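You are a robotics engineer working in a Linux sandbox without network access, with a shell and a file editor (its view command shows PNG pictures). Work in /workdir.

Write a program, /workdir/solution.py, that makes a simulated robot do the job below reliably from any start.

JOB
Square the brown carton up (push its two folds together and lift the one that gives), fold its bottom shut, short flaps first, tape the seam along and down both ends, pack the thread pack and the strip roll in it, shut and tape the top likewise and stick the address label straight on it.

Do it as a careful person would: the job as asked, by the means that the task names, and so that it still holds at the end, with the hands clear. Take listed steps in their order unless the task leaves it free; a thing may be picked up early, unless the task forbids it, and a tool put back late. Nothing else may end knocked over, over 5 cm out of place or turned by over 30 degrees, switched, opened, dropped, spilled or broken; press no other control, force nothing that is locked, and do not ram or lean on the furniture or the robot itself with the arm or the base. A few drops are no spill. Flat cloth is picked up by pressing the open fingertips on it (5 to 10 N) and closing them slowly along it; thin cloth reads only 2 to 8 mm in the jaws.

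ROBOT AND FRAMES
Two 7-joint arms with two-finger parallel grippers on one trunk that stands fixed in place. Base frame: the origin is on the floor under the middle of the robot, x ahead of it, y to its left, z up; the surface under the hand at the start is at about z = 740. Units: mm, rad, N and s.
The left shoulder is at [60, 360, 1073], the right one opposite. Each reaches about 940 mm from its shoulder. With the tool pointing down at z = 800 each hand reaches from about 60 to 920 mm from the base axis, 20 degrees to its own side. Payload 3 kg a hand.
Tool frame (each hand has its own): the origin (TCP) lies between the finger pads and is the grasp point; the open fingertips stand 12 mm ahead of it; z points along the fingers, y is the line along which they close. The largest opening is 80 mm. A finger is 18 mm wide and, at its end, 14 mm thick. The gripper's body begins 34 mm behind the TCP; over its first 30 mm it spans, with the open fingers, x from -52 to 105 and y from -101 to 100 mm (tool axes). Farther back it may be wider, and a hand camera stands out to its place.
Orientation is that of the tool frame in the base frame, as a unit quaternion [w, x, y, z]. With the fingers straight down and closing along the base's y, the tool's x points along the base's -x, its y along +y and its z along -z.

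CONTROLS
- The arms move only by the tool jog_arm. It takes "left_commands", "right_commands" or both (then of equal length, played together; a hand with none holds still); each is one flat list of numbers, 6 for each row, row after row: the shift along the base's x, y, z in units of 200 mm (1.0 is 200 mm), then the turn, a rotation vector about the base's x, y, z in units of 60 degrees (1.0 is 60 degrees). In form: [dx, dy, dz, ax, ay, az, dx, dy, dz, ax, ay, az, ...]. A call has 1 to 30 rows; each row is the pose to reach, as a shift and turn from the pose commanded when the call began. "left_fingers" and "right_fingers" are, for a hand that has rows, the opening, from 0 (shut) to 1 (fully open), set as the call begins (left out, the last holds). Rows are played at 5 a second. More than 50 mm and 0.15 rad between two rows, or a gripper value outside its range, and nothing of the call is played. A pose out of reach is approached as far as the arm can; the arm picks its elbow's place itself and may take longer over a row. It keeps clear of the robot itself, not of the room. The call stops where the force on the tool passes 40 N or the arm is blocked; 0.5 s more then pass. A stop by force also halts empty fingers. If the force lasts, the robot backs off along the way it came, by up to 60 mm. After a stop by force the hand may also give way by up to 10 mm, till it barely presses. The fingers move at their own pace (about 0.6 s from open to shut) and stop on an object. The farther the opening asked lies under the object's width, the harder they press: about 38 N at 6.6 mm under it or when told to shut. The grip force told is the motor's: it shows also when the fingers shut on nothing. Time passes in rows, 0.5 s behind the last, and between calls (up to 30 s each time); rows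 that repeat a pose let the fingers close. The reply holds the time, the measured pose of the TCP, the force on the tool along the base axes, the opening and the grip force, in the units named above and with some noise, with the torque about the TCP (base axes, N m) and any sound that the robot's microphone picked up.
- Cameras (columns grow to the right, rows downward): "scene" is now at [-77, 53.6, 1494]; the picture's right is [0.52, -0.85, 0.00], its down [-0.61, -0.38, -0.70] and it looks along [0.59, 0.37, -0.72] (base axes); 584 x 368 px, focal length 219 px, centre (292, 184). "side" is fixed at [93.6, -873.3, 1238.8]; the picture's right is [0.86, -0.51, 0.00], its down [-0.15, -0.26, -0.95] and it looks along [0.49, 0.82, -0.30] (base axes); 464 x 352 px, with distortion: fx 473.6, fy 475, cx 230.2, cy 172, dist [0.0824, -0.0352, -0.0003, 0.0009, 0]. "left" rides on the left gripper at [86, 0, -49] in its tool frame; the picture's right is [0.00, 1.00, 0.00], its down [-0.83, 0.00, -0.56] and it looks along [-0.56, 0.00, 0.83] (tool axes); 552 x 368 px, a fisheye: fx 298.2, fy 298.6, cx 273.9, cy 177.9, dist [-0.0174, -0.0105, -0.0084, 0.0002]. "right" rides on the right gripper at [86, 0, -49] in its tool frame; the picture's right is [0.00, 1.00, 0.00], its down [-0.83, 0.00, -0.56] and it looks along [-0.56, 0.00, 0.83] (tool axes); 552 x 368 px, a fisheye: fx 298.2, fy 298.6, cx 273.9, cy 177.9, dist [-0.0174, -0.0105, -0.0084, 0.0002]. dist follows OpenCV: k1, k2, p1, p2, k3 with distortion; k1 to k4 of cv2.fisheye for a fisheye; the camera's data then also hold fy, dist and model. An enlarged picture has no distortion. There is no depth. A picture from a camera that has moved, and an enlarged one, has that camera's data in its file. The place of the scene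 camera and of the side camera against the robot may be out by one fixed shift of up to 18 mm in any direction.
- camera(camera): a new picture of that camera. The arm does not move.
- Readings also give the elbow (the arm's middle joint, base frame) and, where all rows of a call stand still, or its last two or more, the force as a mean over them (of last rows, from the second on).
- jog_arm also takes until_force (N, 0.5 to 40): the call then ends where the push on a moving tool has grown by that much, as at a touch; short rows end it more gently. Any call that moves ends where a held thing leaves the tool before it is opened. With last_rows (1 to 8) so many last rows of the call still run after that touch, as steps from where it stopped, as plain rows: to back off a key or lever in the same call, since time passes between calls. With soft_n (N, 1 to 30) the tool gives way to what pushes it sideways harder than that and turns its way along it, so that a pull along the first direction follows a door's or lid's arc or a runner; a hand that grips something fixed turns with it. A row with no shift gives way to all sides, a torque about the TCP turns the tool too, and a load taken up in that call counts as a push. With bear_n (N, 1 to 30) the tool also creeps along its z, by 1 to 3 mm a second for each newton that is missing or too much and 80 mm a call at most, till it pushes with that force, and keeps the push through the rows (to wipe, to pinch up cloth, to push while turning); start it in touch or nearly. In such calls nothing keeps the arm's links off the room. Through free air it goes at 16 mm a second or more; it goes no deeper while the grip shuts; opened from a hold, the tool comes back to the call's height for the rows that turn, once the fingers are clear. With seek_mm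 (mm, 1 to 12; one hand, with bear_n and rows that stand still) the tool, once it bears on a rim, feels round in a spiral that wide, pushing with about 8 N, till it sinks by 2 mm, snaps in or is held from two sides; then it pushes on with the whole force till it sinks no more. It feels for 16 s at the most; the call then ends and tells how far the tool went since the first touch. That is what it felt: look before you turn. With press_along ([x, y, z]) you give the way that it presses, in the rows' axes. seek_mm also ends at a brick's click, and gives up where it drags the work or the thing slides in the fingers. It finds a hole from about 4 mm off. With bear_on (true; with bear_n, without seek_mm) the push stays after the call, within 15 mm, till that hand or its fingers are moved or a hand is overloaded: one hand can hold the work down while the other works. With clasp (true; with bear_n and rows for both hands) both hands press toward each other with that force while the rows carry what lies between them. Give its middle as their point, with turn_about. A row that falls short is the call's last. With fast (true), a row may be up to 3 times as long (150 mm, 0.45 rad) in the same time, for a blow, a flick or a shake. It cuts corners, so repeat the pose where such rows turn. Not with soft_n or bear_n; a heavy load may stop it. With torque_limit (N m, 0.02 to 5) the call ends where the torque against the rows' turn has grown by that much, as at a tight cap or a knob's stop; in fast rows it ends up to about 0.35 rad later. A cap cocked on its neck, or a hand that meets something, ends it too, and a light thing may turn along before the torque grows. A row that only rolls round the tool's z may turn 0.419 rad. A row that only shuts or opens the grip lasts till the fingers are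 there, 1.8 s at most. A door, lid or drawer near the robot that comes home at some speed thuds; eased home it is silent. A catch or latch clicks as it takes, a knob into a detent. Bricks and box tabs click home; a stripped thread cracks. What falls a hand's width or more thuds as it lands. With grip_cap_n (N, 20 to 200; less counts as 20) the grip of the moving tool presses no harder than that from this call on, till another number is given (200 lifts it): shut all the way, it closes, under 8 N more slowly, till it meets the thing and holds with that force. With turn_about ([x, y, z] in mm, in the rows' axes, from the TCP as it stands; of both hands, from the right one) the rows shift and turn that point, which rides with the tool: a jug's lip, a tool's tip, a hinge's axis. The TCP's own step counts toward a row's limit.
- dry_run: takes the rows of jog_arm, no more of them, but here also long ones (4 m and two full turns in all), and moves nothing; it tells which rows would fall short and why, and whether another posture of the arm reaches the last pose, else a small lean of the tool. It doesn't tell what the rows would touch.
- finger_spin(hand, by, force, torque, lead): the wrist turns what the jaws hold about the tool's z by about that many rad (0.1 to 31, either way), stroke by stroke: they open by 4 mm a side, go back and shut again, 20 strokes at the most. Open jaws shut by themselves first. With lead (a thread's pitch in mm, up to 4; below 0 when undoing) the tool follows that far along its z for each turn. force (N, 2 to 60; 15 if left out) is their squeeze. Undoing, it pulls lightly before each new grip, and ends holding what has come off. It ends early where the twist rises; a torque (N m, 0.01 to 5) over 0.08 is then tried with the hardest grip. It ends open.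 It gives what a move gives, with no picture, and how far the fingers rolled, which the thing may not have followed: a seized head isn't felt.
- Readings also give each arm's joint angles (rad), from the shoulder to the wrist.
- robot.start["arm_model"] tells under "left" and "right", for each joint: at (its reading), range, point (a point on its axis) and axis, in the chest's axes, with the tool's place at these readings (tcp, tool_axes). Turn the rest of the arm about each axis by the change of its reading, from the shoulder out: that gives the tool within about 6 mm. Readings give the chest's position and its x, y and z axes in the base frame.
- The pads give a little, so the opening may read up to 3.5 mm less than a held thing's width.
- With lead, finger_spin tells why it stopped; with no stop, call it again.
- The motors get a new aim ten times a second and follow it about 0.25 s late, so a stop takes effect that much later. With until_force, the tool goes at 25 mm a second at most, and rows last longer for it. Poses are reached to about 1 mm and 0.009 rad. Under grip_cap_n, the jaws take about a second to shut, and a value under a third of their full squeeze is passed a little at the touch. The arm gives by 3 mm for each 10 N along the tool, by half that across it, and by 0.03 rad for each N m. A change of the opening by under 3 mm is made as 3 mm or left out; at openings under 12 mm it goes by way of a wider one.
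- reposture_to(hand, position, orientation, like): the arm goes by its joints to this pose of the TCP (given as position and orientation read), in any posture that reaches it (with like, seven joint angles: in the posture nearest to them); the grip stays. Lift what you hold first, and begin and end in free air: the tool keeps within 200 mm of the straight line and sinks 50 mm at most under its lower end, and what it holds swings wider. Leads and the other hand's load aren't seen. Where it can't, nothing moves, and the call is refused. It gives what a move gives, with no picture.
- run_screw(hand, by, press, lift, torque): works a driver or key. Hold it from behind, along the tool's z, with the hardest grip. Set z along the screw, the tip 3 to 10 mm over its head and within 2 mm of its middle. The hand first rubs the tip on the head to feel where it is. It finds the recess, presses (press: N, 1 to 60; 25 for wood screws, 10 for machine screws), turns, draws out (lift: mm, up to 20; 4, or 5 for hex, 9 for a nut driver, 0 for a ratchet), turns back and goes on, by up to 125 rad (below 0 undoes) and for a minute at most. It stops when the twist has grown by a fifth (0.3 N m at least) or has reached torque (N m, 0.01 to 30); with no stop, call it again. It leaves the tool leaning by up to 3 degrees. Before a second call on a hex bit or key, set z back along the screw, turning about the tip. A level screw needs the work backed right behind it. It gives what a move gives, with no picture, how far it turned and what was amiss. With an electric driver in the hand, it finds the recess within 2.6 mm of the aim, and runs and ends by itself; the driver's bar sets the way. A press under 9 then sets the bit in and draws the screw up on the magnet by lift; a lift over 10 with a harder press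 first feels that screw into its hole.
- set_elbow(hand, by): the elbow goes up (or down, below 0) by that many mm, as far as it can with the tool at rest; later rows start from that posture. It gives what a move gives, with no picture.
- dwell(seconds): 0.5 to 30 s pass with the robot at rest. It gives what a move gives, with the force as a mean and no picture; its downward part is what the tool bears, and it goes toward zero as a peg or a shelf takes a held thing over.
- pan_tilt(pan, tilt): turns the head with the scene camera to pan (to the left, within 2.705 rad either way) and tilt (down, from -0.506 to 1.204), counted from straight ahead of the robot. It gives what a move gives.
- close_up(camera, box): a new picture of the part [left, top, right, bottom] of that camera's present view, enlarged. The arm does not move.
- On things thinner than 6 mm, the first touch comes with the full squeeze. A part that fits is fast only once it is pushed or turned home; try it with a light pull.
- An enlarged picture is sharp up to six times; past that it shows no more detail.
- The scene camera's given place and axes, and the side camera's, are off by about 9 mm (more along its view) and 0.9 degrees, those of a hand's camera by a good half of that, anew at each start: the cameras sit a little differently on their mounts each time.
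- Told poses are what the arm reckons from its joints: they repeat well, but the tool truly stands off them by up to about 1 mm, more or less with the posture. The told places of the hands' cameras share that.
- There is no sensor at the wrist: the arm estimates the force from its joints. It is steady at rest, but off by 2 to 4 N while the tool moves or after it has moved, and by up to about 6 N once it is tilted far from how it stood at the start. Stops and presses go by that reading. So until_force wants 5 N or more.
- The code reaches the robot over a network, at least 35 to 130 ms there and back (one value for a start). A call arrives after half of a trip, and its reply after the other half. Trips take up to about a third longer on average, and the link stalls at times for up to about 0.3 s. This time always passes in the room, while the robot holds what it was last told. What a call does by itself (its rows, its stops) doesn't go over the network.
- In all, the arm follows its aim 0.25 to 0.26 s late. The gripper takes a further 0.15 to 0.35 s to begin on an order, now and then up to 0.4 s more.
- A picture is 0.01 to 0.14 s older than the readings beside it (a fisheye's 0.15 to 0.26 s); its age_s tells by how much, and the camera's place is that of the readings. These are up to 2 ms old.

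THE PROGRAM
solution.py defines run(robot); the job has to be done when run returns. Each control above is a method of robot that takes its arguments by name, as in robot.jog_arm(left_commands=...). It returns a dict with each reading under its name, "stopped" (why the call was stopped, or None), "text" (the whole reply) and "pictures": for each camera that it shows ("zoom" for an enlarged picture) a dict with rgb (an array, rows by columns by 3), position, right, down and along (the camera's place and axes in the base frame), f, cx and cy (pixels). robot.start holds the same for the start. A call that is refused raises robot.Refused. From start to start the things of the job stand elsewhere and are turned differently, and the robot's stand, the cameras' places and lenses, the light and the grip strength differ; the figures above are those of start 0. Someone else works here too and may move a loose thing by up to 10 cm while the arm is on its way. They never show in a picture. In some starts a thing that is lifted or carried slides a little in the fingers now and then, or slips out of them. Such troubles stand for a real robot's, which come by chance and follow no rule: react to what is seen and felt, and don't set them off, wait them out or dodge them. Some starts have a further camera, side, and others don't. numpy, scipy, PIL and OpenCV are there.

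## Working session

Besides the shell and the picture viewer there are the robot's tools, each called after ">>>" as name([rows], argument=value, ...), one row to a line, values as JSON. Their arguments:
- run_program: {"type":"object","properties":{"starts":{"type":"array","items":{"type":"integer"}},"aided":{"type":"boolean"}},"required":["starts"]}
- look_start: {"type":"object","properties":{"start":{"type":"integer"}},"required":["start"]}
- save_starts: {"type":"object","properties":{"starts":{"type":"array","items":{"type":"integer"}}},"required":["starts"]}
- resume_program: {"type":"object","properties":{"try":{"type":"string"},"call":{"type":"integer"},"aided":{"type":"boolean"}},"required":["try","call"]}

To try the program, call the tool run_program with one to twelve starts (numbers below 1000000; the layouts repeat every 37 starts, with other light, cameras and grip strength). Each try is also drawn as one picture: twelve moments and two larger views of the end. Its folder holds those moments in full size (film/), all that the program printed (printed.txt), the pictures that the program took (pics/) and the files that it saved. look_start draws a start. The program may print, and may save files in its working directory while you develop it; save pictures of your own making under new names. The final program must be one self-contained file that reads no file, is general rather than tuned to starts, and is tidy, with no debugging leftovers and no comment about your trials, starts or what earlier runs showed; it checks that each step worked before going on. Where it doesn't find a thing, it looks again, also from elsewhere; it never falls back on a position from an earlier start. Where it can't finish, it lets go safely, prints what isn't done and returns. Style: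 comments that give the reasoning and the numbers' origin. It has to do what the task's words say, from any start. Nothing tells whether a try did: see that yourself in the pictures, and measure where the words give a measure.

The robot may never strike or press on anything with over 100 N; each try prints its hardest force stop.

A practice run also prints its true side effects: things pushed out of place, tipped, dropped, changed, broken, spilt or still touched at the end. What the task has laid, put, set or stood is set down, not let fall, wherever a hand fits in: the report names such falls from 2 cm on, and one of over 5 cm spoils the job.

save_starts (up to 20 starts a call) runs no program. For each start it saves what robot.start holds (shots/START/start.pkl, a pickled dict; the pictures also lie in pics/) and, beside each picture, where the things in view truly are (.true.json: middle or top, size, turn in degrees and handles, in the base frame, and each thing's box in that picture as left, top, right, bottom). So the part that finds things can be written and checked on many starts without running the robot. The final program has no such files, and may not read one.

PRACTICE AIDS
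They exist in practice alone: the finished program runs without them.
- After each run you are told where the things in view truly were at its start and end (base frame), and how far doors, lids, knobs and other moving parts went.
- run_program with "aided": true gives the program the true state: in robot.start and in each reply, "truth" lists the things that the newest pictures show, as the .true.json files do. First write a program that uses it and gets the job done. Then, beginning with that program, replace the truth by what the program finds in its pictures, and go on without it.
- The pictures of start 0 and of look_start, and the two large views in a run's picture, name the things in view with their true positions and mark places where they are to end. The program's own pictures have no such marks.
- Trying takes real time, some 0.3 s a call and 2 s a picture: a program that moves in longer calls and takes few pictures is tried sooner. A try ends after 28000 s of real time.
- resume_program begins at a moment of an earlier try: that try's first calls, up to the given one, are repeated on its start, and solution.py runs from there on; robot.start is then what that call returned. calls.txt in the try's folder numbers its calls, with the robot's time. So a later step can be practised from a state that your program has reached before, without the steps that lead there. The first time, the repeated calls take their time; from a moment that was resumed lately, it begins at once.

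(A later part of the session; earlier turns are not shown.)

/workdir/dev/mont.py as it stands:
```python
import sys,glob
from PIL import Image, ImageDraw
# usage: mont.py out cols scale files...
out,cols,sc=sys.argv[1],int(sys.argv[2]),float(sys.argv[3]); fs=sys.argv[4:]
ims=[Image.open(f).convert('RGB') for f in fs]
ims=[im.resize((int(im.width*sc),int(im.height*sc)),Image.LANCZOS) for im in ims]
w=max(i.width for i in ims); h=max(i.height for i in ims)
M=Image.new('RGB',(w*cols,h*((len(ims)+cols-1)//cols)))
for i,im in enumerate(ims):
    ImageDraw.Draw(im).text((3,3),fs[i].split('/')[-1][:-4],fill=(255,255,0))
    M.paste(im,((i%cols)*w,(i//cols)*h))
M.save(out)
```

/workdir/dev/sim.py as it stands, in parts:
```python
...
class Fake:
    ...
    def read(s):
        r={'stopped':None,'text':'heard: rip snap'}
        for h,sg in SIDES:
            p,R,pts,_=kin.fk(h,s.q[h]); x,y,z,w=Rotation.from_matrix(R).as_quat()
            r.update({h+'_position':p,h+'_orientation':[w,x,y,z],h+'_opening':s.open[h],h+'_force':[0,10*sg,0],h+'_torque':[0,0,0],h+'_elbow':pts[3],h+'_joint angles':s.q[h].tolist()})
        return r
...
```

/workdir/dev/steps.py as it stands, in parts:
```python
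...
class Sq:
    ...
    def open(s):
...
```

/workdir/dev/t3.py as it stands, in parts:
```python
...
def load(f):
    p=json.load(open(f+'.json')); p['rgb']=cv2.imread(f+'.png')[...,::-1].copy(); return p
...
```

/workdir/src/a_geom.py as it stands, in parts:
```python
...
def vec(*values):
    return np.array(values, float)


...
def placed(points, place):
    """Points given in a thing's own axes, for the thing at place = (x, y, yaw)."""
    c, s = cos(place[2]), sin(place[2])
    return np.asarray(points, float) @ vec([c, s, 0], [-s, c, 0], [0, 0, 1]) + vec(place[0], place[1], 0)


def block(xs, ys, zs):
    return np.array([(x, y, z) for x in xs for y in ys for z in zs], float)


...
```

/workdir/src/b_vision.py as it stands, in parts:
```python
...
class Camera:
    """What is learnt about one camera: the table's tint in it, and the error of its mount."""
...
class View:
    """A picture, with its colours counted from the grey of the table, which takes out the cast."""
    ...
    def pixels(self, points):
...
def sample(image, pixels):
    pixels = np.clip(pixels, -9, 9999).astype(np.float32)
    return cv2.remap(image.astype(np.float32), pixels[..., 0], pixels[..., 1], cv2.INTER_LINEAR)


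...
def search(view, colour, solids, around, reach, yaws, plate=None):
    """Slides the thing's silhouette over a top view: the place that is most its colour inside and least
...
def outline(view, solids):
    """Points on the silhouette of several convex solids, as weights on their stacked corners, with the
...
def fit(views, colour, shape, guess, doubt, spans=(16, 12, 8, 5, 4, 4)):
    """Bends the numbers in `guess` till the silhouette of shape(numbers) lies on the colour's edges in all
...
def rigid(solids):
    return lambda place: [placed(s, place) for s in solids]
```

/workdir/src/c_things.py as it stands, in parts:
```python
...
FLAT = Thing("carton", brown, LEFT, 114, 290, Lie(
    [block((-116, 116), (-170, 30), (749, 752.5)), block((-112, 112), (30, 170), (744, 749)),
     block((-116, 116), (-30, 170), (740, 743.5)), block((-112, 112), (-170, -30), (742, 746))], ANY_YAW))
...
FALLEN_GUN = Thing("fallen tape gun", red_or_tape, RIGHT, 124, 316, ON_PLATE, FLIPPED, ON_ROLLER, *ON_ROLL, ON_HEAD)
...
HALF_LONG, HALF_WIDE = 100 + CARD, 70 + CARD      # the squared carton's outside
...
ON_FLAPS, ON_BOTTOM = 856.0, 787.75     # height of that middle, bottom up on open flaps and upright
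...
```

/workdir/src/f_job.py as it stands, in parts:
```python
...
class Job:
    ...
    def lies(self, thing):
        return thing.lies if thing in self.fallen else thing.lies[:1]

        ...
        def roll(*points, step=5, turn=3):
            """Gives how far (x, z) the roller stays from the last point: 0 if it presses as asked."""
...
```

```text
truly, at the start (base frame, mm): brown carton middle [725.0, 93.0, 742.0], turned -109.0 degrees; thread pack middle [754.0, 388.0, 765.0], turned 20.0 degrees; brown carton inside top [688.0, 106.0, 813.0], turned -109.0 degrees; strip roll middle [545.0, 310.0, 765.0], turned -95.0 degrees; address label middle [927.0, 294.0, 815.0], turned -86.0 degrees; brown carton left bottom flap middle [662.0, 146.0, 748.0], turned to 0.0 degrees (shut 90.0, open 0.0); brown carton front bottom flap middle [648.0, 119.0, 742.0], turned to 0.0 degrees (shut 90.0, open 0.0); brown carton back bottom flap middle [603.0, -13.0, 751.0], turned to 0.0 degrees (shut 90.0, open 0.0); brown carton right bottom flap middle [597.0, -43.0, 744.0], turned to -0.0 degrees (shut 90.0, open 0.0); brown carton left wall middle [735.0, 121.0, 748.0], turned to 2.0 degrees (shut 90.0, open 0.0); brown carton back wall middle [680.0, -40.0, 751.0], turned to 178.0 degrees (shut 90.0, open 0.0)
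truly, at the end (base frame, mm): brown carton middle [449.0, 132.0, 787.0], turned 1.0 degrees; thread pack middle [490.0, 72.0, 772.0], turned 2.0 degrees; brown carton inside top [450.0, 61.0, 748.0], turned 1.0 degrees; strip roll middle [407.0, 50.0, 772.0], turned 116.0 degrees; address label middle [435.0, 91.0, 835.0], turned -90.0 degrees; brown carton front top flap middle [450.0, 97.0, 833.0], turned to 90.2 degrees (shut 90.0, open 0.0); brown carton left top flap middle [384.0, 59.0, 829.0], turned to 89.9 degrees (shut 90.0, open 0.0); brown carton back top flap middle [450.0, 24.0, 833.0], turned to 90.2 degrees (shut 90.0, open 0.0); brown carton left wall middle [348.0, 59.0, 787.0], turned to 90.6 degrees (shut 90.0, open 0.0); brown carton front bottom flap middle [450.0, 97.0, 742.0], turned to 90.0 degrees (shut 90.0, open 0.0); brown carton right wall middle [552.0, 62.0, 787.0], turned to 90.6 degrees (shut 90.0, open 0.0)
truly, parts that move: brown carton left bottom flap turns from 90 (shut) to 0 (open) degrees: 0 at the start, 0 to 162.5 on the way, 89.7 at the end; brown carton front bottom flap turns from 90 (shut) to 0 (open) degrees: 0 at the start, 0 to 90.5 on the way, 90 at the end; brown carton back bottom flap turns from 90 (shut) to 0 (open) degrees: 0 at the start, -0.1 to 90.6 on the way, 90 at the end; brown carton right bottom flap turns from 90 (shut) to 0 (open) degrees: -0 at the start, -0 to 167.9 on the way, 89.9 at the end; brown carton left wall turns from 90 (shut) to 0 (open) degrees: 2 at the start, 2 to 134.6 on the way, 90.6 at the end; brown carton back wall turns from 90 (shut) to 0 (open) degrees: 178 at the start, 45.4 to 178 on the way, 89.4 at the end; brown carton right wall turns from 90 (shut) to 0 (open)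 degrees: 2 at the start, 2 to 134.6 on the way, 90.6 at the end; brown carton back top flap turns from 90 (shut) to 0 (open) degrees: 0 at the start, -97.4 to 90.4 on the way, 90.2 at the end
The carton is packed, taped and labelled.

start 3031: the program ran to its end; ended at 1160 s after 606 calls; force stops 0; side effects: none; picture: runs/126_start3031/film.png
truly, at the start (base frame, mm): brown carton middle [612.0, 102.0, 742.0], turned -70.0 degrees; thread pack middle [733.0, 397.0, 765.0], turned -56.0 degrees; brown carton inside top [575.0, 89.0, 813.0], turned -70.0 degrees; strip roll middle [595.0, 288.0, 765.0], turned -60.0 degrees; address label middle [841.0, 243.0, 815.0], turned -73.0 degrees; brown carton back wall middle [660.0, -29.0, 751.0], turned to 178.0 degrees (shut 90.0, open 0.0); brown carton back bottom flap middle [583.0, -57.0, 751.0], turned to 0.0 degrees (shut 90.0, open 0.0); brown carton right wall middle [670.0, -58.0, 744.0], turned to 2.0 degrees (shut 90.0, open 0.0); brown carton right bottom flap middle [597.0, -84.0, 744.0], turned to -0.0 degrees (shut 90.0, open 0.0); brown carton back top flap middle [736.0, -2.0, 751.0], turned to 0.0 degrees (shut 90.0, open 0.0); brown carton right top flap middle [743.0, -31.0, 744.0], turned to -0.0 degrees (shut 90.0, open 0.0); brown carton front bottom flap middle [536.0, 75.0, 742.0], turned to 0.0 degrees (shut 90.0, open 0.0); brown carton left wall middle [602.0, 131.0, 748.0], turned to 2.0 degrees (shut 90.0, open 0.0); brown carton left bottom flap middle [529.0, 104.0, 748.0], turned to 0.0 degrees (shut 90.0, open 0.0); brown carton front top flap middle [689.0, 130.0, 742.0], turned to 0.0 degrees (shut 90.0, open 0.0); brown carton left top flap middle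 [675.0, 157.0, 748.0], turned to 0.0 degrees (shut 90.0, open 0.0)
truly, at the end (base frame, mm): brown carton middle [440.0, 135.0, 787.0], turned 0.0 degrees; thread pack middle [482.0, 74.0, 772.0], turned 0.0 degrees; brown carton inside top [441.0, 63.0, 748.0], turned 0.0 degrees; strip roll middle [399.0, 52.0, 772.0], turned 149.0 degrees; address label middle [423.0, 92.0, 835.0], turned -90.0 degrees; brown carton front top flap middle [441.0, 99.0, 833.0], turned to 90.2 degrees (shut 90.0, open 0.0); brown carton left top flap middle [375.0, 63.0, 829.0], turned to 89.9 degrees (shut 90.0, open 0.0); brown carton right top flap middle [507.0, 63.0, 829.0], turned to 89.9 degrees (shut 90.0, open 0.0); red tape gun middle [642.0, -359.0, 769.0], turned 13.0 degrees; brown carton back top flap middle [441.0, 27.0, 833.0], turned to 90.2 degrees (shut 90.0, open 0.0); brown carton left wall middle [339.0, 62.0, 787.0], turned to 89.8 degrees (shut 90.0, open 0.0); brown carton front bottom flap middle [441.0, 99.0, 742.0], turned to 90.0 degrees (shut 90.0, open 0.0); brown carton right wall middle [543.0, 63.0, 787.0], turned to 89.8 degrees (shut 90.0, open 0.0); brown carton left bottom flap middle [375.0, 63.0, 745.0], turned to 89.7 degrees (shut 90.0, open 0.0)
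truly, parts that move: brown carton back wall turns from 90 (shut) to 0 (open) degrees: 178 at the start, 45.9 to 178 on the way, 90.2 at the end; brown carton back bottom flap turns from 90 (shut) to 0 (open) degrees: 0 at the start, 0 to 90.5 on the way, 90 at the end; brown carton right wall turns from 90 (shut) to 0 (open) degrees: 2 at the start, 2 to 134.1 on the way, 89.8 at the end; brown carton right bottom flap turns from 90 (shut) to 0 (open) degrees: -0 at the start, -0 to 159.4 on the way, 89.7 at the end; brown carton back top flap turns from 90 (shut) to 0 (open) degrees: 0 at the start, -96.7 to 90.3 on the way, 90.2 at the end; brown carton right top flap turns from 90 (shut) to 0 (open) degrees: -0 at the start, -0 to 115 on the way, 89.9 at the end; brown carton front bottom flap turns from 90 (shut) to 0 (open) degrees: 0 at the start, 0 to 90.5 on the way, 90 at the end; brown carton left wall turns from 90 (shut) to 0 (open) degrees: 2 at the start, 2 to 134.1 on the way, 89.8 at the end
The carton is packed, taped and labelled.

start 3033: the program ran to its end; ended at 1189 s after 617 calls; force stops 0; side effects: none; picture: runs/126_start3033/film.png
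truly, at the start (base frame, mm): brown carton middle [544.0, 80.0, 742.0], turned -82.0 degrees; thread pack middle [566.0, 339.0, 765.0], turned 78.0 degrees; brown carton inside top [505.0, 75.0, 813.0], turned -82.0 degrees; strip roll middle [476.0, 318.0, 765.0], turned -167.0 degrees; address label middle [706.0, 315.0, 815.0], turned -82.0 degrees; brown carton back top flap middle [643.0, -48.0, 751.0], turned to 0.0 degrees (shut 90.0, open 0.0); brown carton back wall middle [563.0, -58.0, 751.0], turned to 178.0 degrees (shut 90.0, open 0.0); brown carton right top flap middle [644.0, -78.0, 744.0], turned to -0.0 degrees (shut 90.0, open 0.0); brown carton right wall middle [567.0, -88.0, 744.0], turned to 2.0 degrees (shut 90.0, open 0.0); brown carton front top flap middle [625.0, 91.0, 742.0], turned to 0.0 degrees (shut 90.0, open 0.0); brown carton left top flap middle [617.0, 120.0, 748.0], turned to 0.0 degrees (shut 90.0, open 0.0); brown carton left wall middle [540.0, 110.0, 748.0], turned to 2.0 degrees (shut 90.0, open 0.0); carton leaflet middle [866.0, 16.0, 873.0], turned -86.0 degrees; brown carton back bottom flap middle [482.0, -69.0, 751.0], turned to 0.0 degrees (shut 90.0, open 0.0); brown carton right bottom flap middle [490.0, -98.0, 744.0], turned to -0.0 degrees (shut 90.0, open 0.0); brown carton front bottom flap middle [464.0, 70.0, 742.0], turned to 0.0 degrees (shut 90.0, open 0.0)
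truly, at the end (base frame, mm): brown carton middle [448.0, 135.0, 787.0], turned 0.0 degrees; thread pack middle [489.0, 74.0, 772.0], turned 179.0 degrees; brown carton inside top [448.0, 63.0, 748.0], turned 0.0 degrees; strip roll middle [407.0, 53.0, 772.0], turned 43.0 degrees; address label middle [433.0, 92.0, 835.0], turned -90.0 degrees; brown carton front top flap middle [448.0, 99.0, 833.0], turned to 90.3 degrees (shut 90.0, open 0.0); brown carton left top flap middle [383.0, 64.0, 829.0], turned to 89.9 degrees (shut 90.0, open 0.0); brown carton right top flap middle [516.0, 63.0, 829.0], turned to 89.9 degrees (shut 90.0, open 0.0); red tape gun middle [642.0, -338.0, 769.0], turned -12.0 degrees; brown carton back top flap middle [451.0, 27.0, 833.0], turned to 90.2 degrees (shut 90.0, open 0.0); brown carton left wall middle [348.0, 63.0, 787.0], turned to 88.9 degrees (shut 90.0, open 0.0); orange border strip middle [562.0, -560.0, 751.0], turned -91.0 degrees; brown carton front bottom flap middle [448.0, 99.0, 742.0], turned to 90.0 degrees (shut 90.0, open 0.0); brown carton right wall middle [551.0, 63.0, 787.0], turned to 88.9 degrees (shut 90.0, open 0.0); brown carton left bottom flap middle [383.0, 64.0, 745.0], turned to 89.7 degrees (shut 90.0, open 0.0)
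truly, parts that move: brown carton back top flap turns from 90 (shut) to 0 (open) degrees: 0 at the start, -98.2 to 90.3 on the way, 90.2 at the end; brown carton back wall turns from 90 (shut) to 0 (open) degrees: 178 at the start, 45.8 to 178 on the way, 91.1 at the end; brown carton right top flap turns from 90 (shut) to 0 (open) degrees: -0 at the start, -0 to 112 on the way, 89.9 at the end; brown carton right wall turns from 90 (shut) to 0 (open) degrees: 2 at the start, 2 to 134.2 on the way, 88.9 at the end; brown carton front top flap turns from 90 (shut) to 0 (open) degrees: 0 at the start, -97.9 to 90.3 on the way, 90.3 at the end; brown carton left top flap turns from 90 (shut) to 0 (open) degrees: 0 at the start, 0 to 110.8 on the way, 89.9 at the end; brown carton left wall turns from 90 (shut) to 0 (open) degrees: 2 at the start, 2 to 134.2 on the way, 88.9 at the end; brown carton back bottom flap turns from 90 (shut) to 0 (open) degrees: 0 at the start, -0.1 to 90.6 on the way, 90 at the end
The carton is packed, taped and labelled.
```

```bash
cd /workdir; ls runs/126_start3008 runs/126_start3008/film; ls runs/126_start3008/pics | wc -l; wc -l runs/126_start3008/calls.txt; sed -n '255,262p' runs/126_start3008/calls.txt | cut -c1-300; grep -n "left the tool\|thud" runs/126_start30{08,13,19}/calls.txt | cut -c1-220 | head -40
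```

```text
runs/126_start3008:
calls.txt
film
film.png
pics
printed.txt
solution.py

runs/126_start3008/film:
00_0s.png
01_29s.png
02_74s.png
03_109s.png
04_153s.png
05_219s.png
06_412s.png
07_571s.png
08_706s.png
09_831s.png
10_1025s.png
11_1147s.png
178
555 runs/126_start3008/calls.txt
255 481.9 s dwell
256 482.0 s camera
257 483.4 s reposture_to
258 484.8 s jog_arm
259 485.9 s dwell
260 486.1 s camera
261 488.9 s jog_arm
262 490.9 s jog_arm
```

View /workdir/runs/126_start3008/film.png

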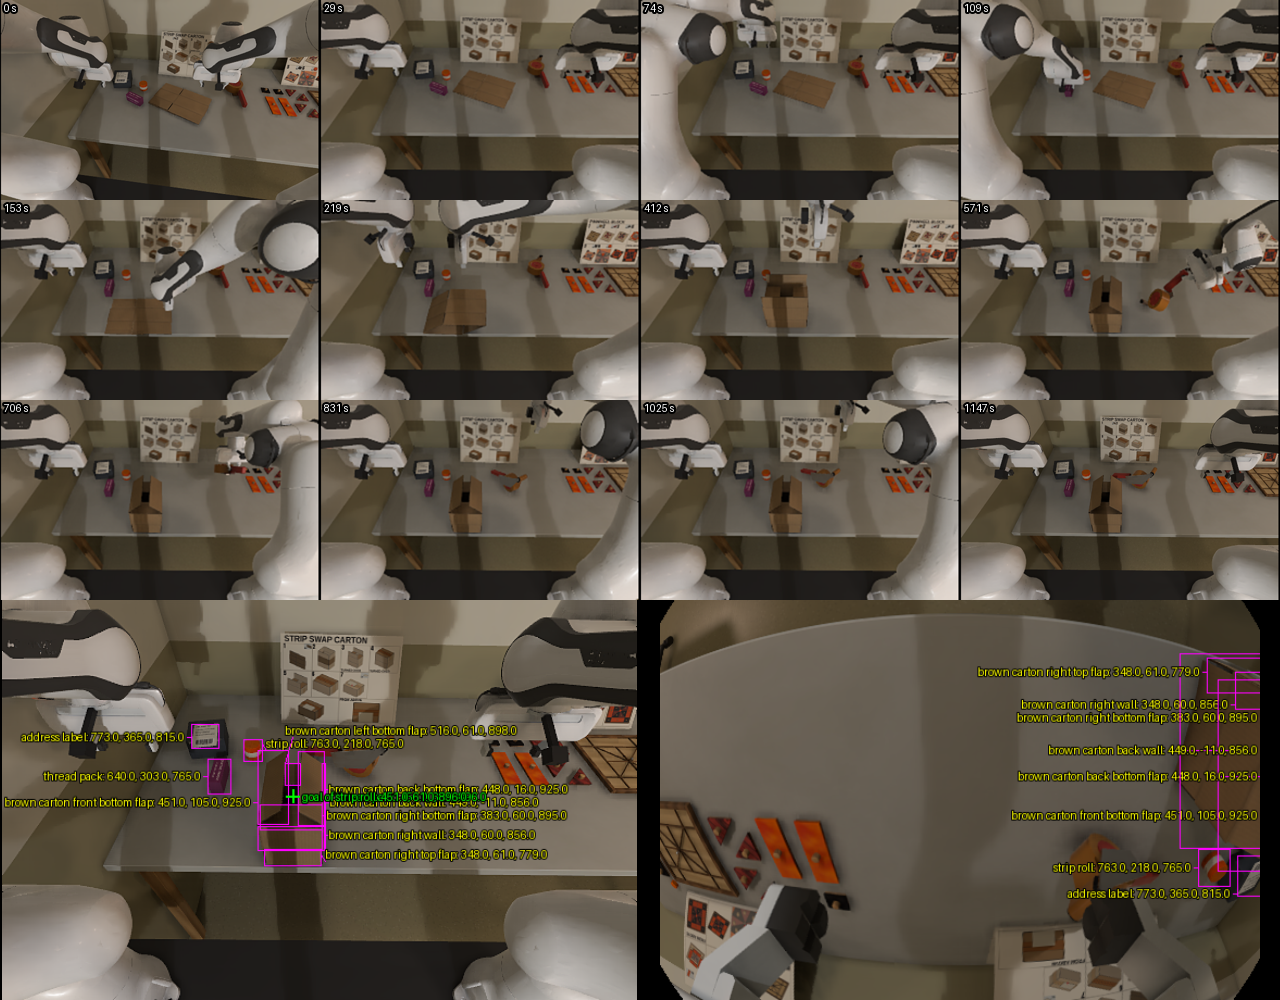

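```bash
cd /workdir; cat > dev/fin.py <<'E'
# fin.py RUN from_call : list the pictures of a final-build run with call number, time and camera place
import sys,glob,json,os
d=glob.glob('/workdir/runs/'+sys.argv[1])[0]
calls=[l.split() for l in open(d+'/calls.txt')]
cams=[c for c in calls if c[3]=='camera']
pics=sorted(f for f in glob.glob(d+'/pics/*.png') if not os.path.basename(f).startswith('000'))
lo,hi=int(sys.argv[2]),int(sys.argv[3]) if len(sys.argv)>3 else 9999
for c,f in zip(cams,pics[-len(cams):]):
    if lo<=int(c[0])<=hi:
        j=json.load(open(f[:-4]+'.json')); print(c[0],c[1],f[9:],[round(v) for v in j['position']],[round(v,2) for v in j['along']])
E
python3 dev/fin.py 126_start3008 255 | cut -c1-120; ls runs/126_start3008/pics | tail -4; cat runs/126_start3008/pics/$(ls runs/126_start3008/pics | tail -2 | head -1)
```

```text
256 482.0 runs/126_start3008/pics/297_right.png [629, -422, 1069] [0.56, 0.02, -0.83]
260 486.1 runs/126_start3008/pics/302_right.png [694, -421, 874] [0.56, 0.02, -0.83]
273 515.7 runs/126_start3008/pics/316_left.png [451, 263, 1252] [0.0, -0.56, -0.83]
275 516.9 runs/126_start3008/pics/318_right.png [450, -138, 1252] [0.0, 0.56, -0.83]
280 524.8 runs/126_start3008/pics/323_right.png [500, -573, 1159] [0.0, 0.56, -0.83]
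284 533.5 runs/126_start3008/pics/327_right.png [604, -425, 1159] [0.0, 0.56, -0.83]
300 591.1 runs/126_start3008/pics/345_right.png [501, -524, 1159] [0.0, 0.56, -0.83]
304 599.1 runs/126_start3008/pics/349_right.png [499, -462, 1068] [0.0, 0.56, -0.83]
308 603.0 runs/126_start3008/pics/354_right.png [501, -397, 875] [0.0, 0.56, -0.83]
320 624.5 runs/126_start3008/pics/366_left.png [451, 263, 1252] [-0.0, -0.56, -0.83]
322 625.7 runs/126_start3008/pics/368_right.png [451, -138, 1250] [0.0, 0.56, -0.83]
327 633.6 runs/126_start3008/pics/374_right.png [500, -520, 1158] [0.0, 0.56, -0.83]
331 640.7 runs/126_start3008/pics/378_right.png [502, -463, 1068] [0.0, 0.56, -0.83]
335 645.4 runs/126_start3008/pics/382_right.png [502, -398, 874] [-0.01, 0.56, -0.83]
350 680.7 runs/126_start3008/pics/398_left.png [451, 263, 1252] [0.0, -0.56, -0.83]
352 681.9 runs/126_start3008/pics/400_right.png [451, -138, 1252] [0.0, 0.56, -0.83]
358 692.4 runs/126_start3008/pics/406_right.png [628, -423, 1068] [0.56, 0.02, -0.83]
362 696.7 runs/126_start3008/pics/410_right.png [694, -422, 874] [0.56, 0.02, -0.83]
376 730.4 runs/126_start3008/pics/425_left.png [451, 263, 1252] [0.01, -0.56, -0.83]
378 731.6 runs/126_start3008/pics/427_right.png [451, -137, 1252] [0.0, 0.56, -0.83]
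383 740.4 runs/126_start3008/pics/432_right.png [657, -401, 1159] [0.0, 0.56, -0.83]
387 749.3 runs/126_start3008/pics/437_right.png [724, -363, 1159] [0.0, 0.57, -0.82]
399 781.2 runs/126_start3008/pics/449_right.png [576, -503, 1160] [0.01, 0.56, -0.83]
403 788.5 runs/126_start3008/pics/454_right.png [662, -435, 1159] [0.01, 0.56, -0.83]
407 795.9 runs/126_start3008/pics/458_right.png [725, -361, 1159] [-0.0, 0.56, -0.83]
419 825.4 runs/126_start3008/pics/470_right.png [566, -472, 1159] [0.0, 0.56, -0.83]
423 833.7 runs/126_start3008/pics/475_right.png [734, -356, 1159] [0.0, 0.57, -0.82]
435 863.4 runs/126_start3008/pics/487_right.png [567, -472, 1159] [0.0, 0.57, -0.82]
439 871.5 runs/126_start3008/pics/491_right.png [748, -346, 1159] [0.0, 0.56, -0.83]
451 901.4 runs/126_start3008/pics/504_right.png [566, -471, 1159] [-0.0, 0.56, -0.83]
455 909.7 runs/126_start3008/pics/508_right.png [761, -337, 1160] [-0.0, 0.56, -0.83]
467 940.1 runs/126_start3008/pics/521_right.png [566, -471, 1160] [0.0, 0.56, -0.83]
471 948.5 runs/126_start3008/pics/525_right.png [761, -331, 1159] [0.0, 0.56, -0.83]
483 978.8 runs/126_start3008/pics/538_right.png [563, -465, 1159] [0.0, 0.56, -0.83]
487 987.3 runs/126_start3008/pics/542_right.png [760, -316, 1160] [0.0, 0.56, -0.83]
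499 1017.9 runs/126_start3008/pics/554_right.png [559, -460, 1159] [0.0, 0.56, -0.83]
503 1026.5 runs/126_start3008/pics/559_right.png [757, -302, 1159] [-0.0, 0.57, -0.82]
516 1057.0 runs/126_start3008/pics/572_right.png [555, -456, 1159] [0.0, 0.56, -0.83]
520 1065.3 runs/126_start3008/pics/576_right.png [740, -285, 1159] [0.0, 0.56, -0.83]
533 1095.7 runs/126_start3008/pics/590_right.png [544, -447, 1159] [0.0, 0.56, -0.83]
537 1103.2 runs/126_start3008/pics/594_right.png [673, -379, 1159] [-0.0, 0.56, -0.83]
541 1112.2 runs/126_start3008/pics/598_right.png [735, -272, 1159] [-0.0, 0.56, -0.83]
594_right.json
594_right.png
598_right.json
598_right.png
{"position": [734.7, -271.5, 1159.2], "right": [-1.0, -0.0005, 0.0008], "down": [-0.0, 0.8265, 0.5629], "along": [-0.0009, 0.5629, -0.8265], "f": 298.2, "cx": 273.9, "cy": 177.9, "fy": 298.6, "dist": [-0.0174, -0.0105, -0.0084, 0.0002], "model": "fisheye", "age_s": 0.261}
```

```bash
cd /workdir/runs/126_start3008/pics; python3 /workdir/dev/mont.py /tmp/a.png 3 0.8 327_right.png 406_right.png 437_right.png 458_right.png 475_right.png 508_right.png 542_right.png 576_right.png 598_right.png; cd /workdir; python3 dev/fin.py 126_start3019 255 | cut -c1-120 | sed 's/runs.*pics.//' | tr '\n' ';'
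```

```text
255 470.8 295_right.png [572, -361, 875] [0.55, 0.12, -0.83];267 491.8 308_left.png [450, 258, 1252] [0.01, -0.56, -0.83];269 492.9 310_right.png [450, -141, 1251] [0.0, 0.56, -0.83];274 500.4 315_right.png [662, -551, 1159] [0.0, 0.57, -0.82];278 507.3 319_right.png [633, -579, 1159] [0.0, 0.57, -0.82];291 540.6 333_right.png [436, -553, 1159] [-0.0, 0.57, -0.82];295 549.5 338_right.png [294, -367, 1068] [0.55, 0.1, -0.83];299 553.5 342_right.png [358, -359, 874] [0.55, 0.13, -0.83];307 574.6 350_right.png [693, -239, 1198] [-0.24, 0.83, -0.51];313 584.2 357_right.png [693, -239, 1199] [-0.24, 0.83, -0.51];361 692.1 408_left.png [450, 258, 1252] [0.0, -0.56, -0.83];363 693.3 410_right.png [451, -142, 1251] [-0.0, 0.56, -0.83];366 696.8 413_left.png [650, 186, 1094] [-0.47, -0.3, -0.83];368 697.9 415_right.png [255, -72, 1093] [0.47, 0.31, -0.83];375 709.7 422_right.png [508, -375, 1069] [0.55, 0.12, -0.83];379 713.7 427_right.png [573, -361, 874] [0.55, 0.13, -0.83];387 734.5 435_right.png [694, -239, 1199] [-0.24, 0.83, -0.51];393 744.2 441_right.png [694, -239, 1198] [-0.24, 0.83, -0.51];441 850.9 492_left.png [453, 257, 1252] [0.0, -0.56, -0.83];443 852.1 494_right.png [454, -143, 1251] [-0.0, 0.56, -0.83];446 855.7 497_left.png [652, 186, 1094] [-0.47, -0.31, -0.83];448 856.9 499_right.png [258, -73, 1093] [0.47, 0.31, -0.83];455 868.5 506_right.png [508, -375, 1068] [0.55, 0.12, -0.83];459 872.6 510_right.png [572, -362, 874] [0.55, 0.13, -0.83];467 894.6 519_right.png [693, -240, 1198] [-0.24, 0.83, -0.51];473 904.1 525_right.png [692, -240, 1198] [-0.24, 0.83, -0.51];488 927.4 540_left.png [454, 256, 1252] [0.0, -0.56, -0.83];490 928.5 543_right.png [454, -144, 1251] [0.0, 0.56, -0.83];495 936.0 548_right.png [672, -153, 1160] [-0.0, 0.56, -0.83];499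 943.9 552_right.png [760, -224, 1159] [-0.0, 0.56, -0.83];507 958.0 560_right.png [762, -228, 1159] [0.0, 0.56, -0.83];515 972.1 568_right.png [762, -230, 1159] [-0.0, 0.56, -0.83];523 986.5 577_right.png [762, -228, 1159] [-0.0, 0.56, -0.83];531 1000.8 585_right.png [762, -229, 1159] [-0.0, 0.56, -0.83];539 1015.0 593_right.png [762, -229, 1159] [0.0, 0.56, -0.83];547 1028.9 601_right.png [762, -227, 1159] [-0.0, 0.56, -0.83];555 1043.4 610_right.png [762, -229, 1159] [-0.0, 0.56, -0.83];563 1057.5 618_right.png [762, -229, 1159] [-0.0, 0.56, -0.83];571 1072.0 626_right.png [762, -228, 1158] [0.0, 0.57, -0.82];
```

View /tmp/a.png

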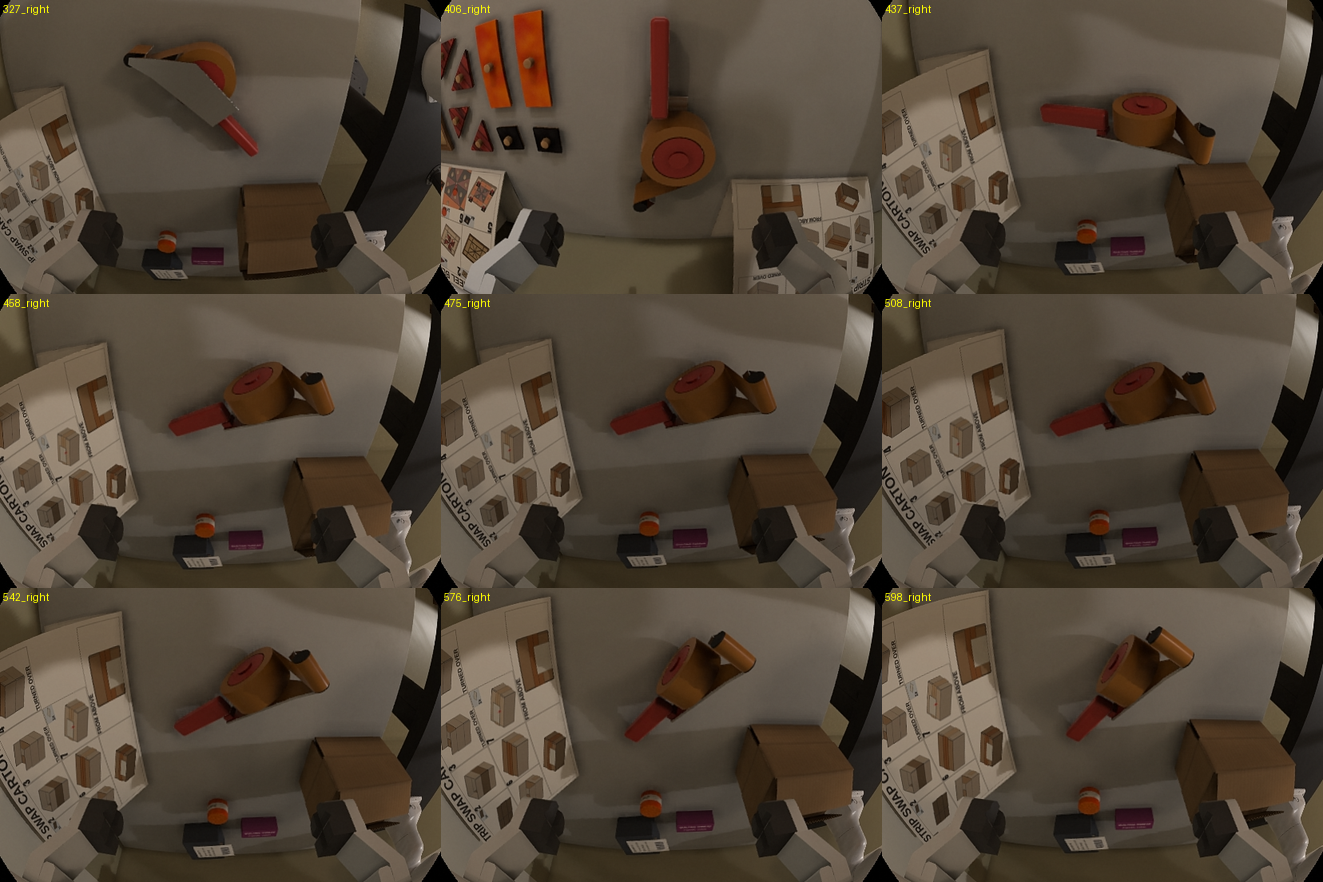

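```bash
cd /workdir; sed -n '383,425p' runs/126_start3008/calls.txt | awk '{printf "%s:%s:%s ", $1,$2,substr($4,1,3)}'; echo; echo; sed -n '473,516p' runs/126_start3019/calls.txt | awk '{printf "%s:%s:%s ", $1,$2,substr($4,1,3)}'; cd runs/126_start3019/pics; python3 /workdir/dev/mont.py /tmp/a.png 3 0.8 413_left.png 415_right.png 497_left.png 499_right.png 540_left.png 548_right.png 552_right.png 560_right.png 626_right.png
```

```text
383:740.4:cam 384:745.8:rep 385:748.1:jog 386:749.2:dwe 387:749.3:cam 388:755.9:rep 389:757.6:jog 390:763.5:jog 391:765.4:jog 392:771.2:jog 393:772.8:jog 394:773.7:rep 395:775.1:jog 396:778.3:rep 397:779.9:jog 398:781.0:dwe 399:781.2:cam 400:785.7:rep 401:787.3:jog 402:788.4:dwe 403:788.5:cam 404:793.1:rep 405:794.7:jog 406:795.8:dwe 407:795.9:cam 408:801.7:rep 409:803.5:jog 410:809.2:jog 411:811.0:jog 412:816.2:jog 413:817.8:jog 414:818.6:rep 415:820.1:jog 416:822.6:rep 417:824.2:jog 418:825.3:dwe 419:825.4:cam 420:830.8:rep 421:832.5:jog 422:833.6:dwe 423:833.7:cam 424:839.4:rep 425:841.2:jog 

473:904.1:cam 474:906.6:jog 475:907.4:jog 476:909.4:dwe 477:911.0:jog 478:912.0:jog 479:913.7:rep 480:915.1:rep 481:915.9:rep 482:919.2:rep 483:920.0:jog 484:922.7:rep 485:924.9:rep 486:926.2:jog 487:927.3:dwe 488:927.4:cam 489:928.4:dwe 490:928.5:cam 491:931.2:rep 492:933.3:rep 493:934.9:jog 494:935.9:dwe 495:936.0:cam 496:941.1:rep 497:942.7:jog 498:943.8:dwe 499:943.9:cam 500:949.5:rep 501:951.3:jog 502:952.0:rep 503:953.0:jog 504:955.3:rep 505:956.9:jog 506:958.0:dwe 507:958.0:cam 508:963.6:rep 509:965.4:jog 510:966.1:rep 511:967.0:jog 512:969.5:rep 513:971.0:jog 514:972.1:dwe 515:972.1:cam 516:977.7:rep 
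```

View /tmp/a.png

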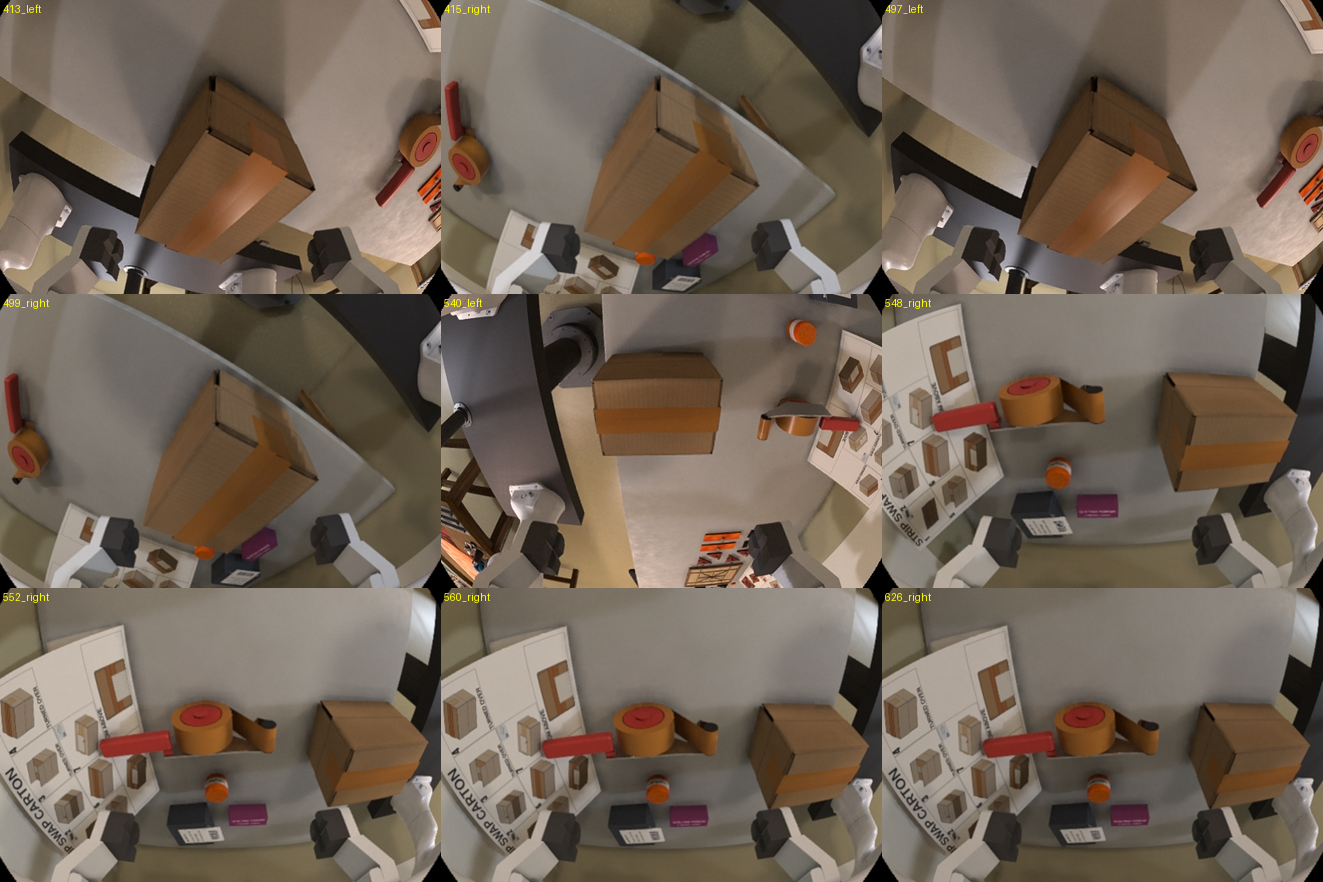

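```bash
cd /workdir; cat dev/vt.py | head -20; cat > dev/finoff.py <<'E'
# offline helpers for runs of the final build
import glob,json,os,pickle,sys
src=''.join(open(f).read() for f in sorted(glob.glob('/workdir/src/*.py')))
exec(src)
np.set_printoptions(precision=1,suppress=True,linewidth=200)
def dbg(job,*a): print('   ',*a)
def loadpic(f):
    p=json.load(open(f[:-4]+'.json')); p['rgb']=cv2.imread(f)[...,::-1].copy(); return p
class Fin:
    def __init__(s,r):
        s.dir=glob.glob('/workdir/runs/'+r)[0]
        cams=[c for c in map(str.split,open(s.dir+'/calls.txt')) if c[3]=='camera']
        pics=sorted(f for f in glob.glob(s.dir+'/pics/*.png') if not os.path.basename(f).startswith('000'))
        s.pic={int(c[0]):f for c,f in zip(cams,pics[-len(cams):])}
        s.cam={c:Camera() for c in('scene','left','right')}
        st=s.dir+'/cams.pkl'
        if not os.path.exists(st):
            ns=sorted(s.pic)
            for n in ns[:3]: s.view(n)
            names=[s.name(n) for n in ns]
            i=max(i for i in range(len(ns)) if names[i:i+6]==['left']*3+['right']*3 and all(abs(loadpic(s.pic[n])['position'][2]-1091)<8 for n in ns[i:i+6]))
            views=[s.view(n) for n in ns[i:i+6]]
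            flat,_=search(views[0],brown,FLAT.solids,vec(455,105),60,range(-10,11,5))
            for _ in range(2):
                def shape(n):
                    s.cam['left'].mount,s.cam['right'].mount=n[3:9],n[9:]; return rigid(FLAT.solids)(n[:3])
                n,share=fit(views,brown,shape,np.r_[flat,s.cam['left'].mount,s.cam['right'].mount],(15,15,4,*(5,5,10,.6,.6,.6)*2)); shape(n); flat=n[:3]
            print('calibrated',n,share)
            pickle.dump({c:(v.tint,v.mount) for c,v in s.cam.items()},open(st,'wb'))
        for c,(t,m) in pickle.load(open(st,'rb')).items(): s.cam[c].tint,s.cam[c].mount=t,m
    def name(s,n): return s.pic[n].split('_')[-1][:-4]
    def view(s,n,opening=80):
        c=s.name(n); return View(loadpic(s.pic[n]),s.cam[c],None if c=='scene' else opening)
def overlay(v,solids,f=None):
    im=np.clip(v.data['rgb']*1.4,0,255).astype(np.uint8); w,n=outline(v,solids)
    for u,vv in v.pixels(w@np.vstack(solids)):
        if 0<=u<im.shape[1]-1 and 0<=vv<im.shape[0]-1: im[int(round(vv)),int(round(u))]=(0,255,0)
    if f: cv2.imwrite(f,im[...,::-1])
    return im
def gunspot(v,place):
    out=[]
    for i,lie in enumerate(FALLEN_GUN.lies):
        p=place
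        for span in (200,20): p,mark=search(v,FALLEN_GUN.colour,lie.solids,p,span,lie.yaws,lie.plate)
        out.append((mark,i,p))
    return sorted(out,key=lambda o:-o[0])
E
cat > /tmp/t.py <<'E'
exec(open('/workdir/dev/finoff.py').read())
k=0
for r,ns,g in (('126_start3008',(387,407,455,541),(740,-150,0)),('126_start3019',(499,571),(760,-10,0))):
    R=Fin(r)
    for n in ns:
        v=R.view(n); o=gunspot(v,vec(*g)); print(r,n,[(round(float(m),2),i,p) for m,i,p in o[:3]])
        m,i,p=o[0]; lie=FALLEN_GUN.lies[i]; roll=placed(lie.solids[1],p); print('   roll',roll.mean(0),roll[:,2].max())
        overlay(v,rigid(lie.solids)(p),'/tmp/o%d.png'%k); k+=1
R=Fin('126_start3019')
for a,b,c in ((366,368,(450,58,0.5)),(446,448,(453,57,0.7))):
  for n,side in ((a,1),(b,-1)):
    v=R.view(n); top=ON_FLAPS+47.75
    for line in (block(side*np.arange(0,96,5),(0,),(top,)),block((side*HALF_LONG,),(0,),top-np.arange(8,41,3))):
        f=lambda ch:[sample(ch,v.pixels(placed(line+y*Y,c))[None])[0] for y in (0,-45,45)]
        m,*bs=f(v.red); mb,*bb=f(v.blue); print(n,'red',(100*(m-np.mean(bs,0))).astype(int),'blue',(100*(mb-np.mean(bb,0))).astype(int))
E
python3 /tmp/t.py; python3 dev/mont.py /tmp/a.png 3 0.85 /tmp/o[0-5].png
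```

```text
import sys,pickle,glob,time
exec(open('/workdir/src/a_geom.py').read()); exec(open('/workdir/src/b_vision.py').read())
np.set_printoptions(precision=1,suppress=True,linewidth=170)
def draw(view,solids,colour=None,box=None,scale=1):
    im=view.data['rgb'].copy()
    if colour is not None:
        l=view.likeness(colour); im=np.clip(im*1.5,0,255).astype(np.uint8)
    im=cv2.resize(im,None,fx=scale,fy=scale,interpolation=cv2.INTER_CUBIC)
    if colour is not None:
        L=cv2.resize(l,None,fx=scale,fy=scale,interpolation=cv2.INTER_LINEAR)>0
        e=L&~cv2.erode(L.astype(np.uint8),np.ones((3,3))).astype(bool); im[e]=(0,120,255)
    if solids is not None:
        w,n=outline(view,solids)
        for u,v in (view.pixels(w@np.vstack(solids))+.5)*scale-.5: cv2.circle(im,(int(round(u)),int(round(v))),1,(0,255,0),-1)
    return im
def save(ims,cols,path='/workdir/dev/m.png'):
    h=max(i.shape[0] for i in ims); w=max(i.shape[1] for i in ims); M=np.zeros((h*((len(ims)+cols-1)//cols),w*cols,3),np.uint8)
    for k,i in enumerate(ims): M[k//cols*h:k//cols*h+i.shape[0],k%cols*w:k%cols*w+i.shape[1]]=i
    cv2.imwrite(path,M[...,::-1])
calibrated [451.7 103.7  -0.8   4.8  -1.1  -2.3  -0.6  -0.    0.   -0.3   1.7  12.4  -0.4   0.   -0.3] 0.7280621572212066
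126_start3008 387 [(0.75, 3, array([ 727., -151.,  185.])), (0.69, 4, array([ 721., -166.,  170.])), (0.61, 5, array([ 697., -181.,  155.]))]
   roll [ 650.2 -157.7  793. ] 845.7096604545186
126_start3008 407 [(0.7, 3, array([ 724., -151.,  210.])), (0.59, 5, array([ 712., -187.,  180.])), (0.59, 4, array([ 730., -163.,  195.]))]
   roll [ 657.2 -189.6  793. ] 845.7096604545186
126_start3008 455 [(0.71, 3, array([ 760., -130.,  210.])), (0.61, 4, array([ 775., -139.,  200.])), (0.59, 5, array([ 745., -166.,  180.]))]
   roll [ 693.2 -168.6  793. ] 845.7096604545186
126_start3008 541 [(0.69, 3, array([ 733.,  -64., -125.])), (0.6, 4, array([751., -58., 230.])), (0.59, 6, array([ 721., -127.,   70.]))]
   roll [ 688.8 -127.2  793. ] 845.7096604545186
calibrated [452.6 103.7   0.8   4.5  -5.9  13.3  -0.4   0.   -0.2  -5.1  -3.4   1.6  -0.2   0.2   0.4] 0.7271448663853727
126_start3019 499 [(0.77, 5, array([846.,   7., 170.])), (0.72, 4, array([864.,  28., 190.])), (0.58, 0, array([714.,  43., -25.]))]
   roll [790.3  16.8 793. ] 845.7096604545185
126_start3019 571 [(0.77, 5, array([846.,   7., 170.])), (0.72, 4, array([867.,  28., 190.])), (0.59, 6, array([813.,  -8., 125.]))]
   roll [790.3  16.8 793. ] 845.7096604545185
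366 red [12 11 10  9  7  5  4  3  2  1  2  2  3  5  6  8 10 10 13 14] blue [ -8  -4  -1   1   4   5   9  10  10  11   9   7   7   5   1   0  -3  -6  -9 -14]
366 red [12 12 11 11 11 10 10 10 10 10 11] blue [-13 -11  -8  -6  -4  -4  -6  -4  -4  -4  -5]
368 red [18 18 18 18 19 19 19 18 18 19 18 18 18 19 19 20 18 19 20 20] blue [-38 -35 -36 -35 -35 -32 -34 -32 -31 -29 -29 -30 -29 -31 -30 -31 -33 -34 -36 -39]
368 red [20 19 19 19 20 20 19 19 20 19 20] blue [-39 -38 -36 -38 -38 -37 -37 -35 -36 -37 -37]
446 red [12 11 10  8  7  5  4  3  3  3  3  3  4  6  7  8 10 12 13 14] blue [ -7  -3  -1   1   5   5   7   9  11  11  10   7   8   4   2   0  -4  -8 -11 -17]
446 red [13 11 10 10 11 10 10 10 10 10  9] blue [-10  -9  -9  -6  -4  -3  -3  -3  -2  -4  -3]
448 red [18 18 18 19 18 17 18 18 18 18 17 18 19 17 19 19 19 19 21 20] blue [-38 -40 -39 -35 -36 -34 -31 -32 -31 -30 -31 -29 -29 -31 -31 -32 -35 -35 -37 -40]
448 red [19 19 19 18 19 19 18 19 19 19 20] blue [-38 -39 -37 -37 -37 -37 -37 -38 -37 -37 -37]
```

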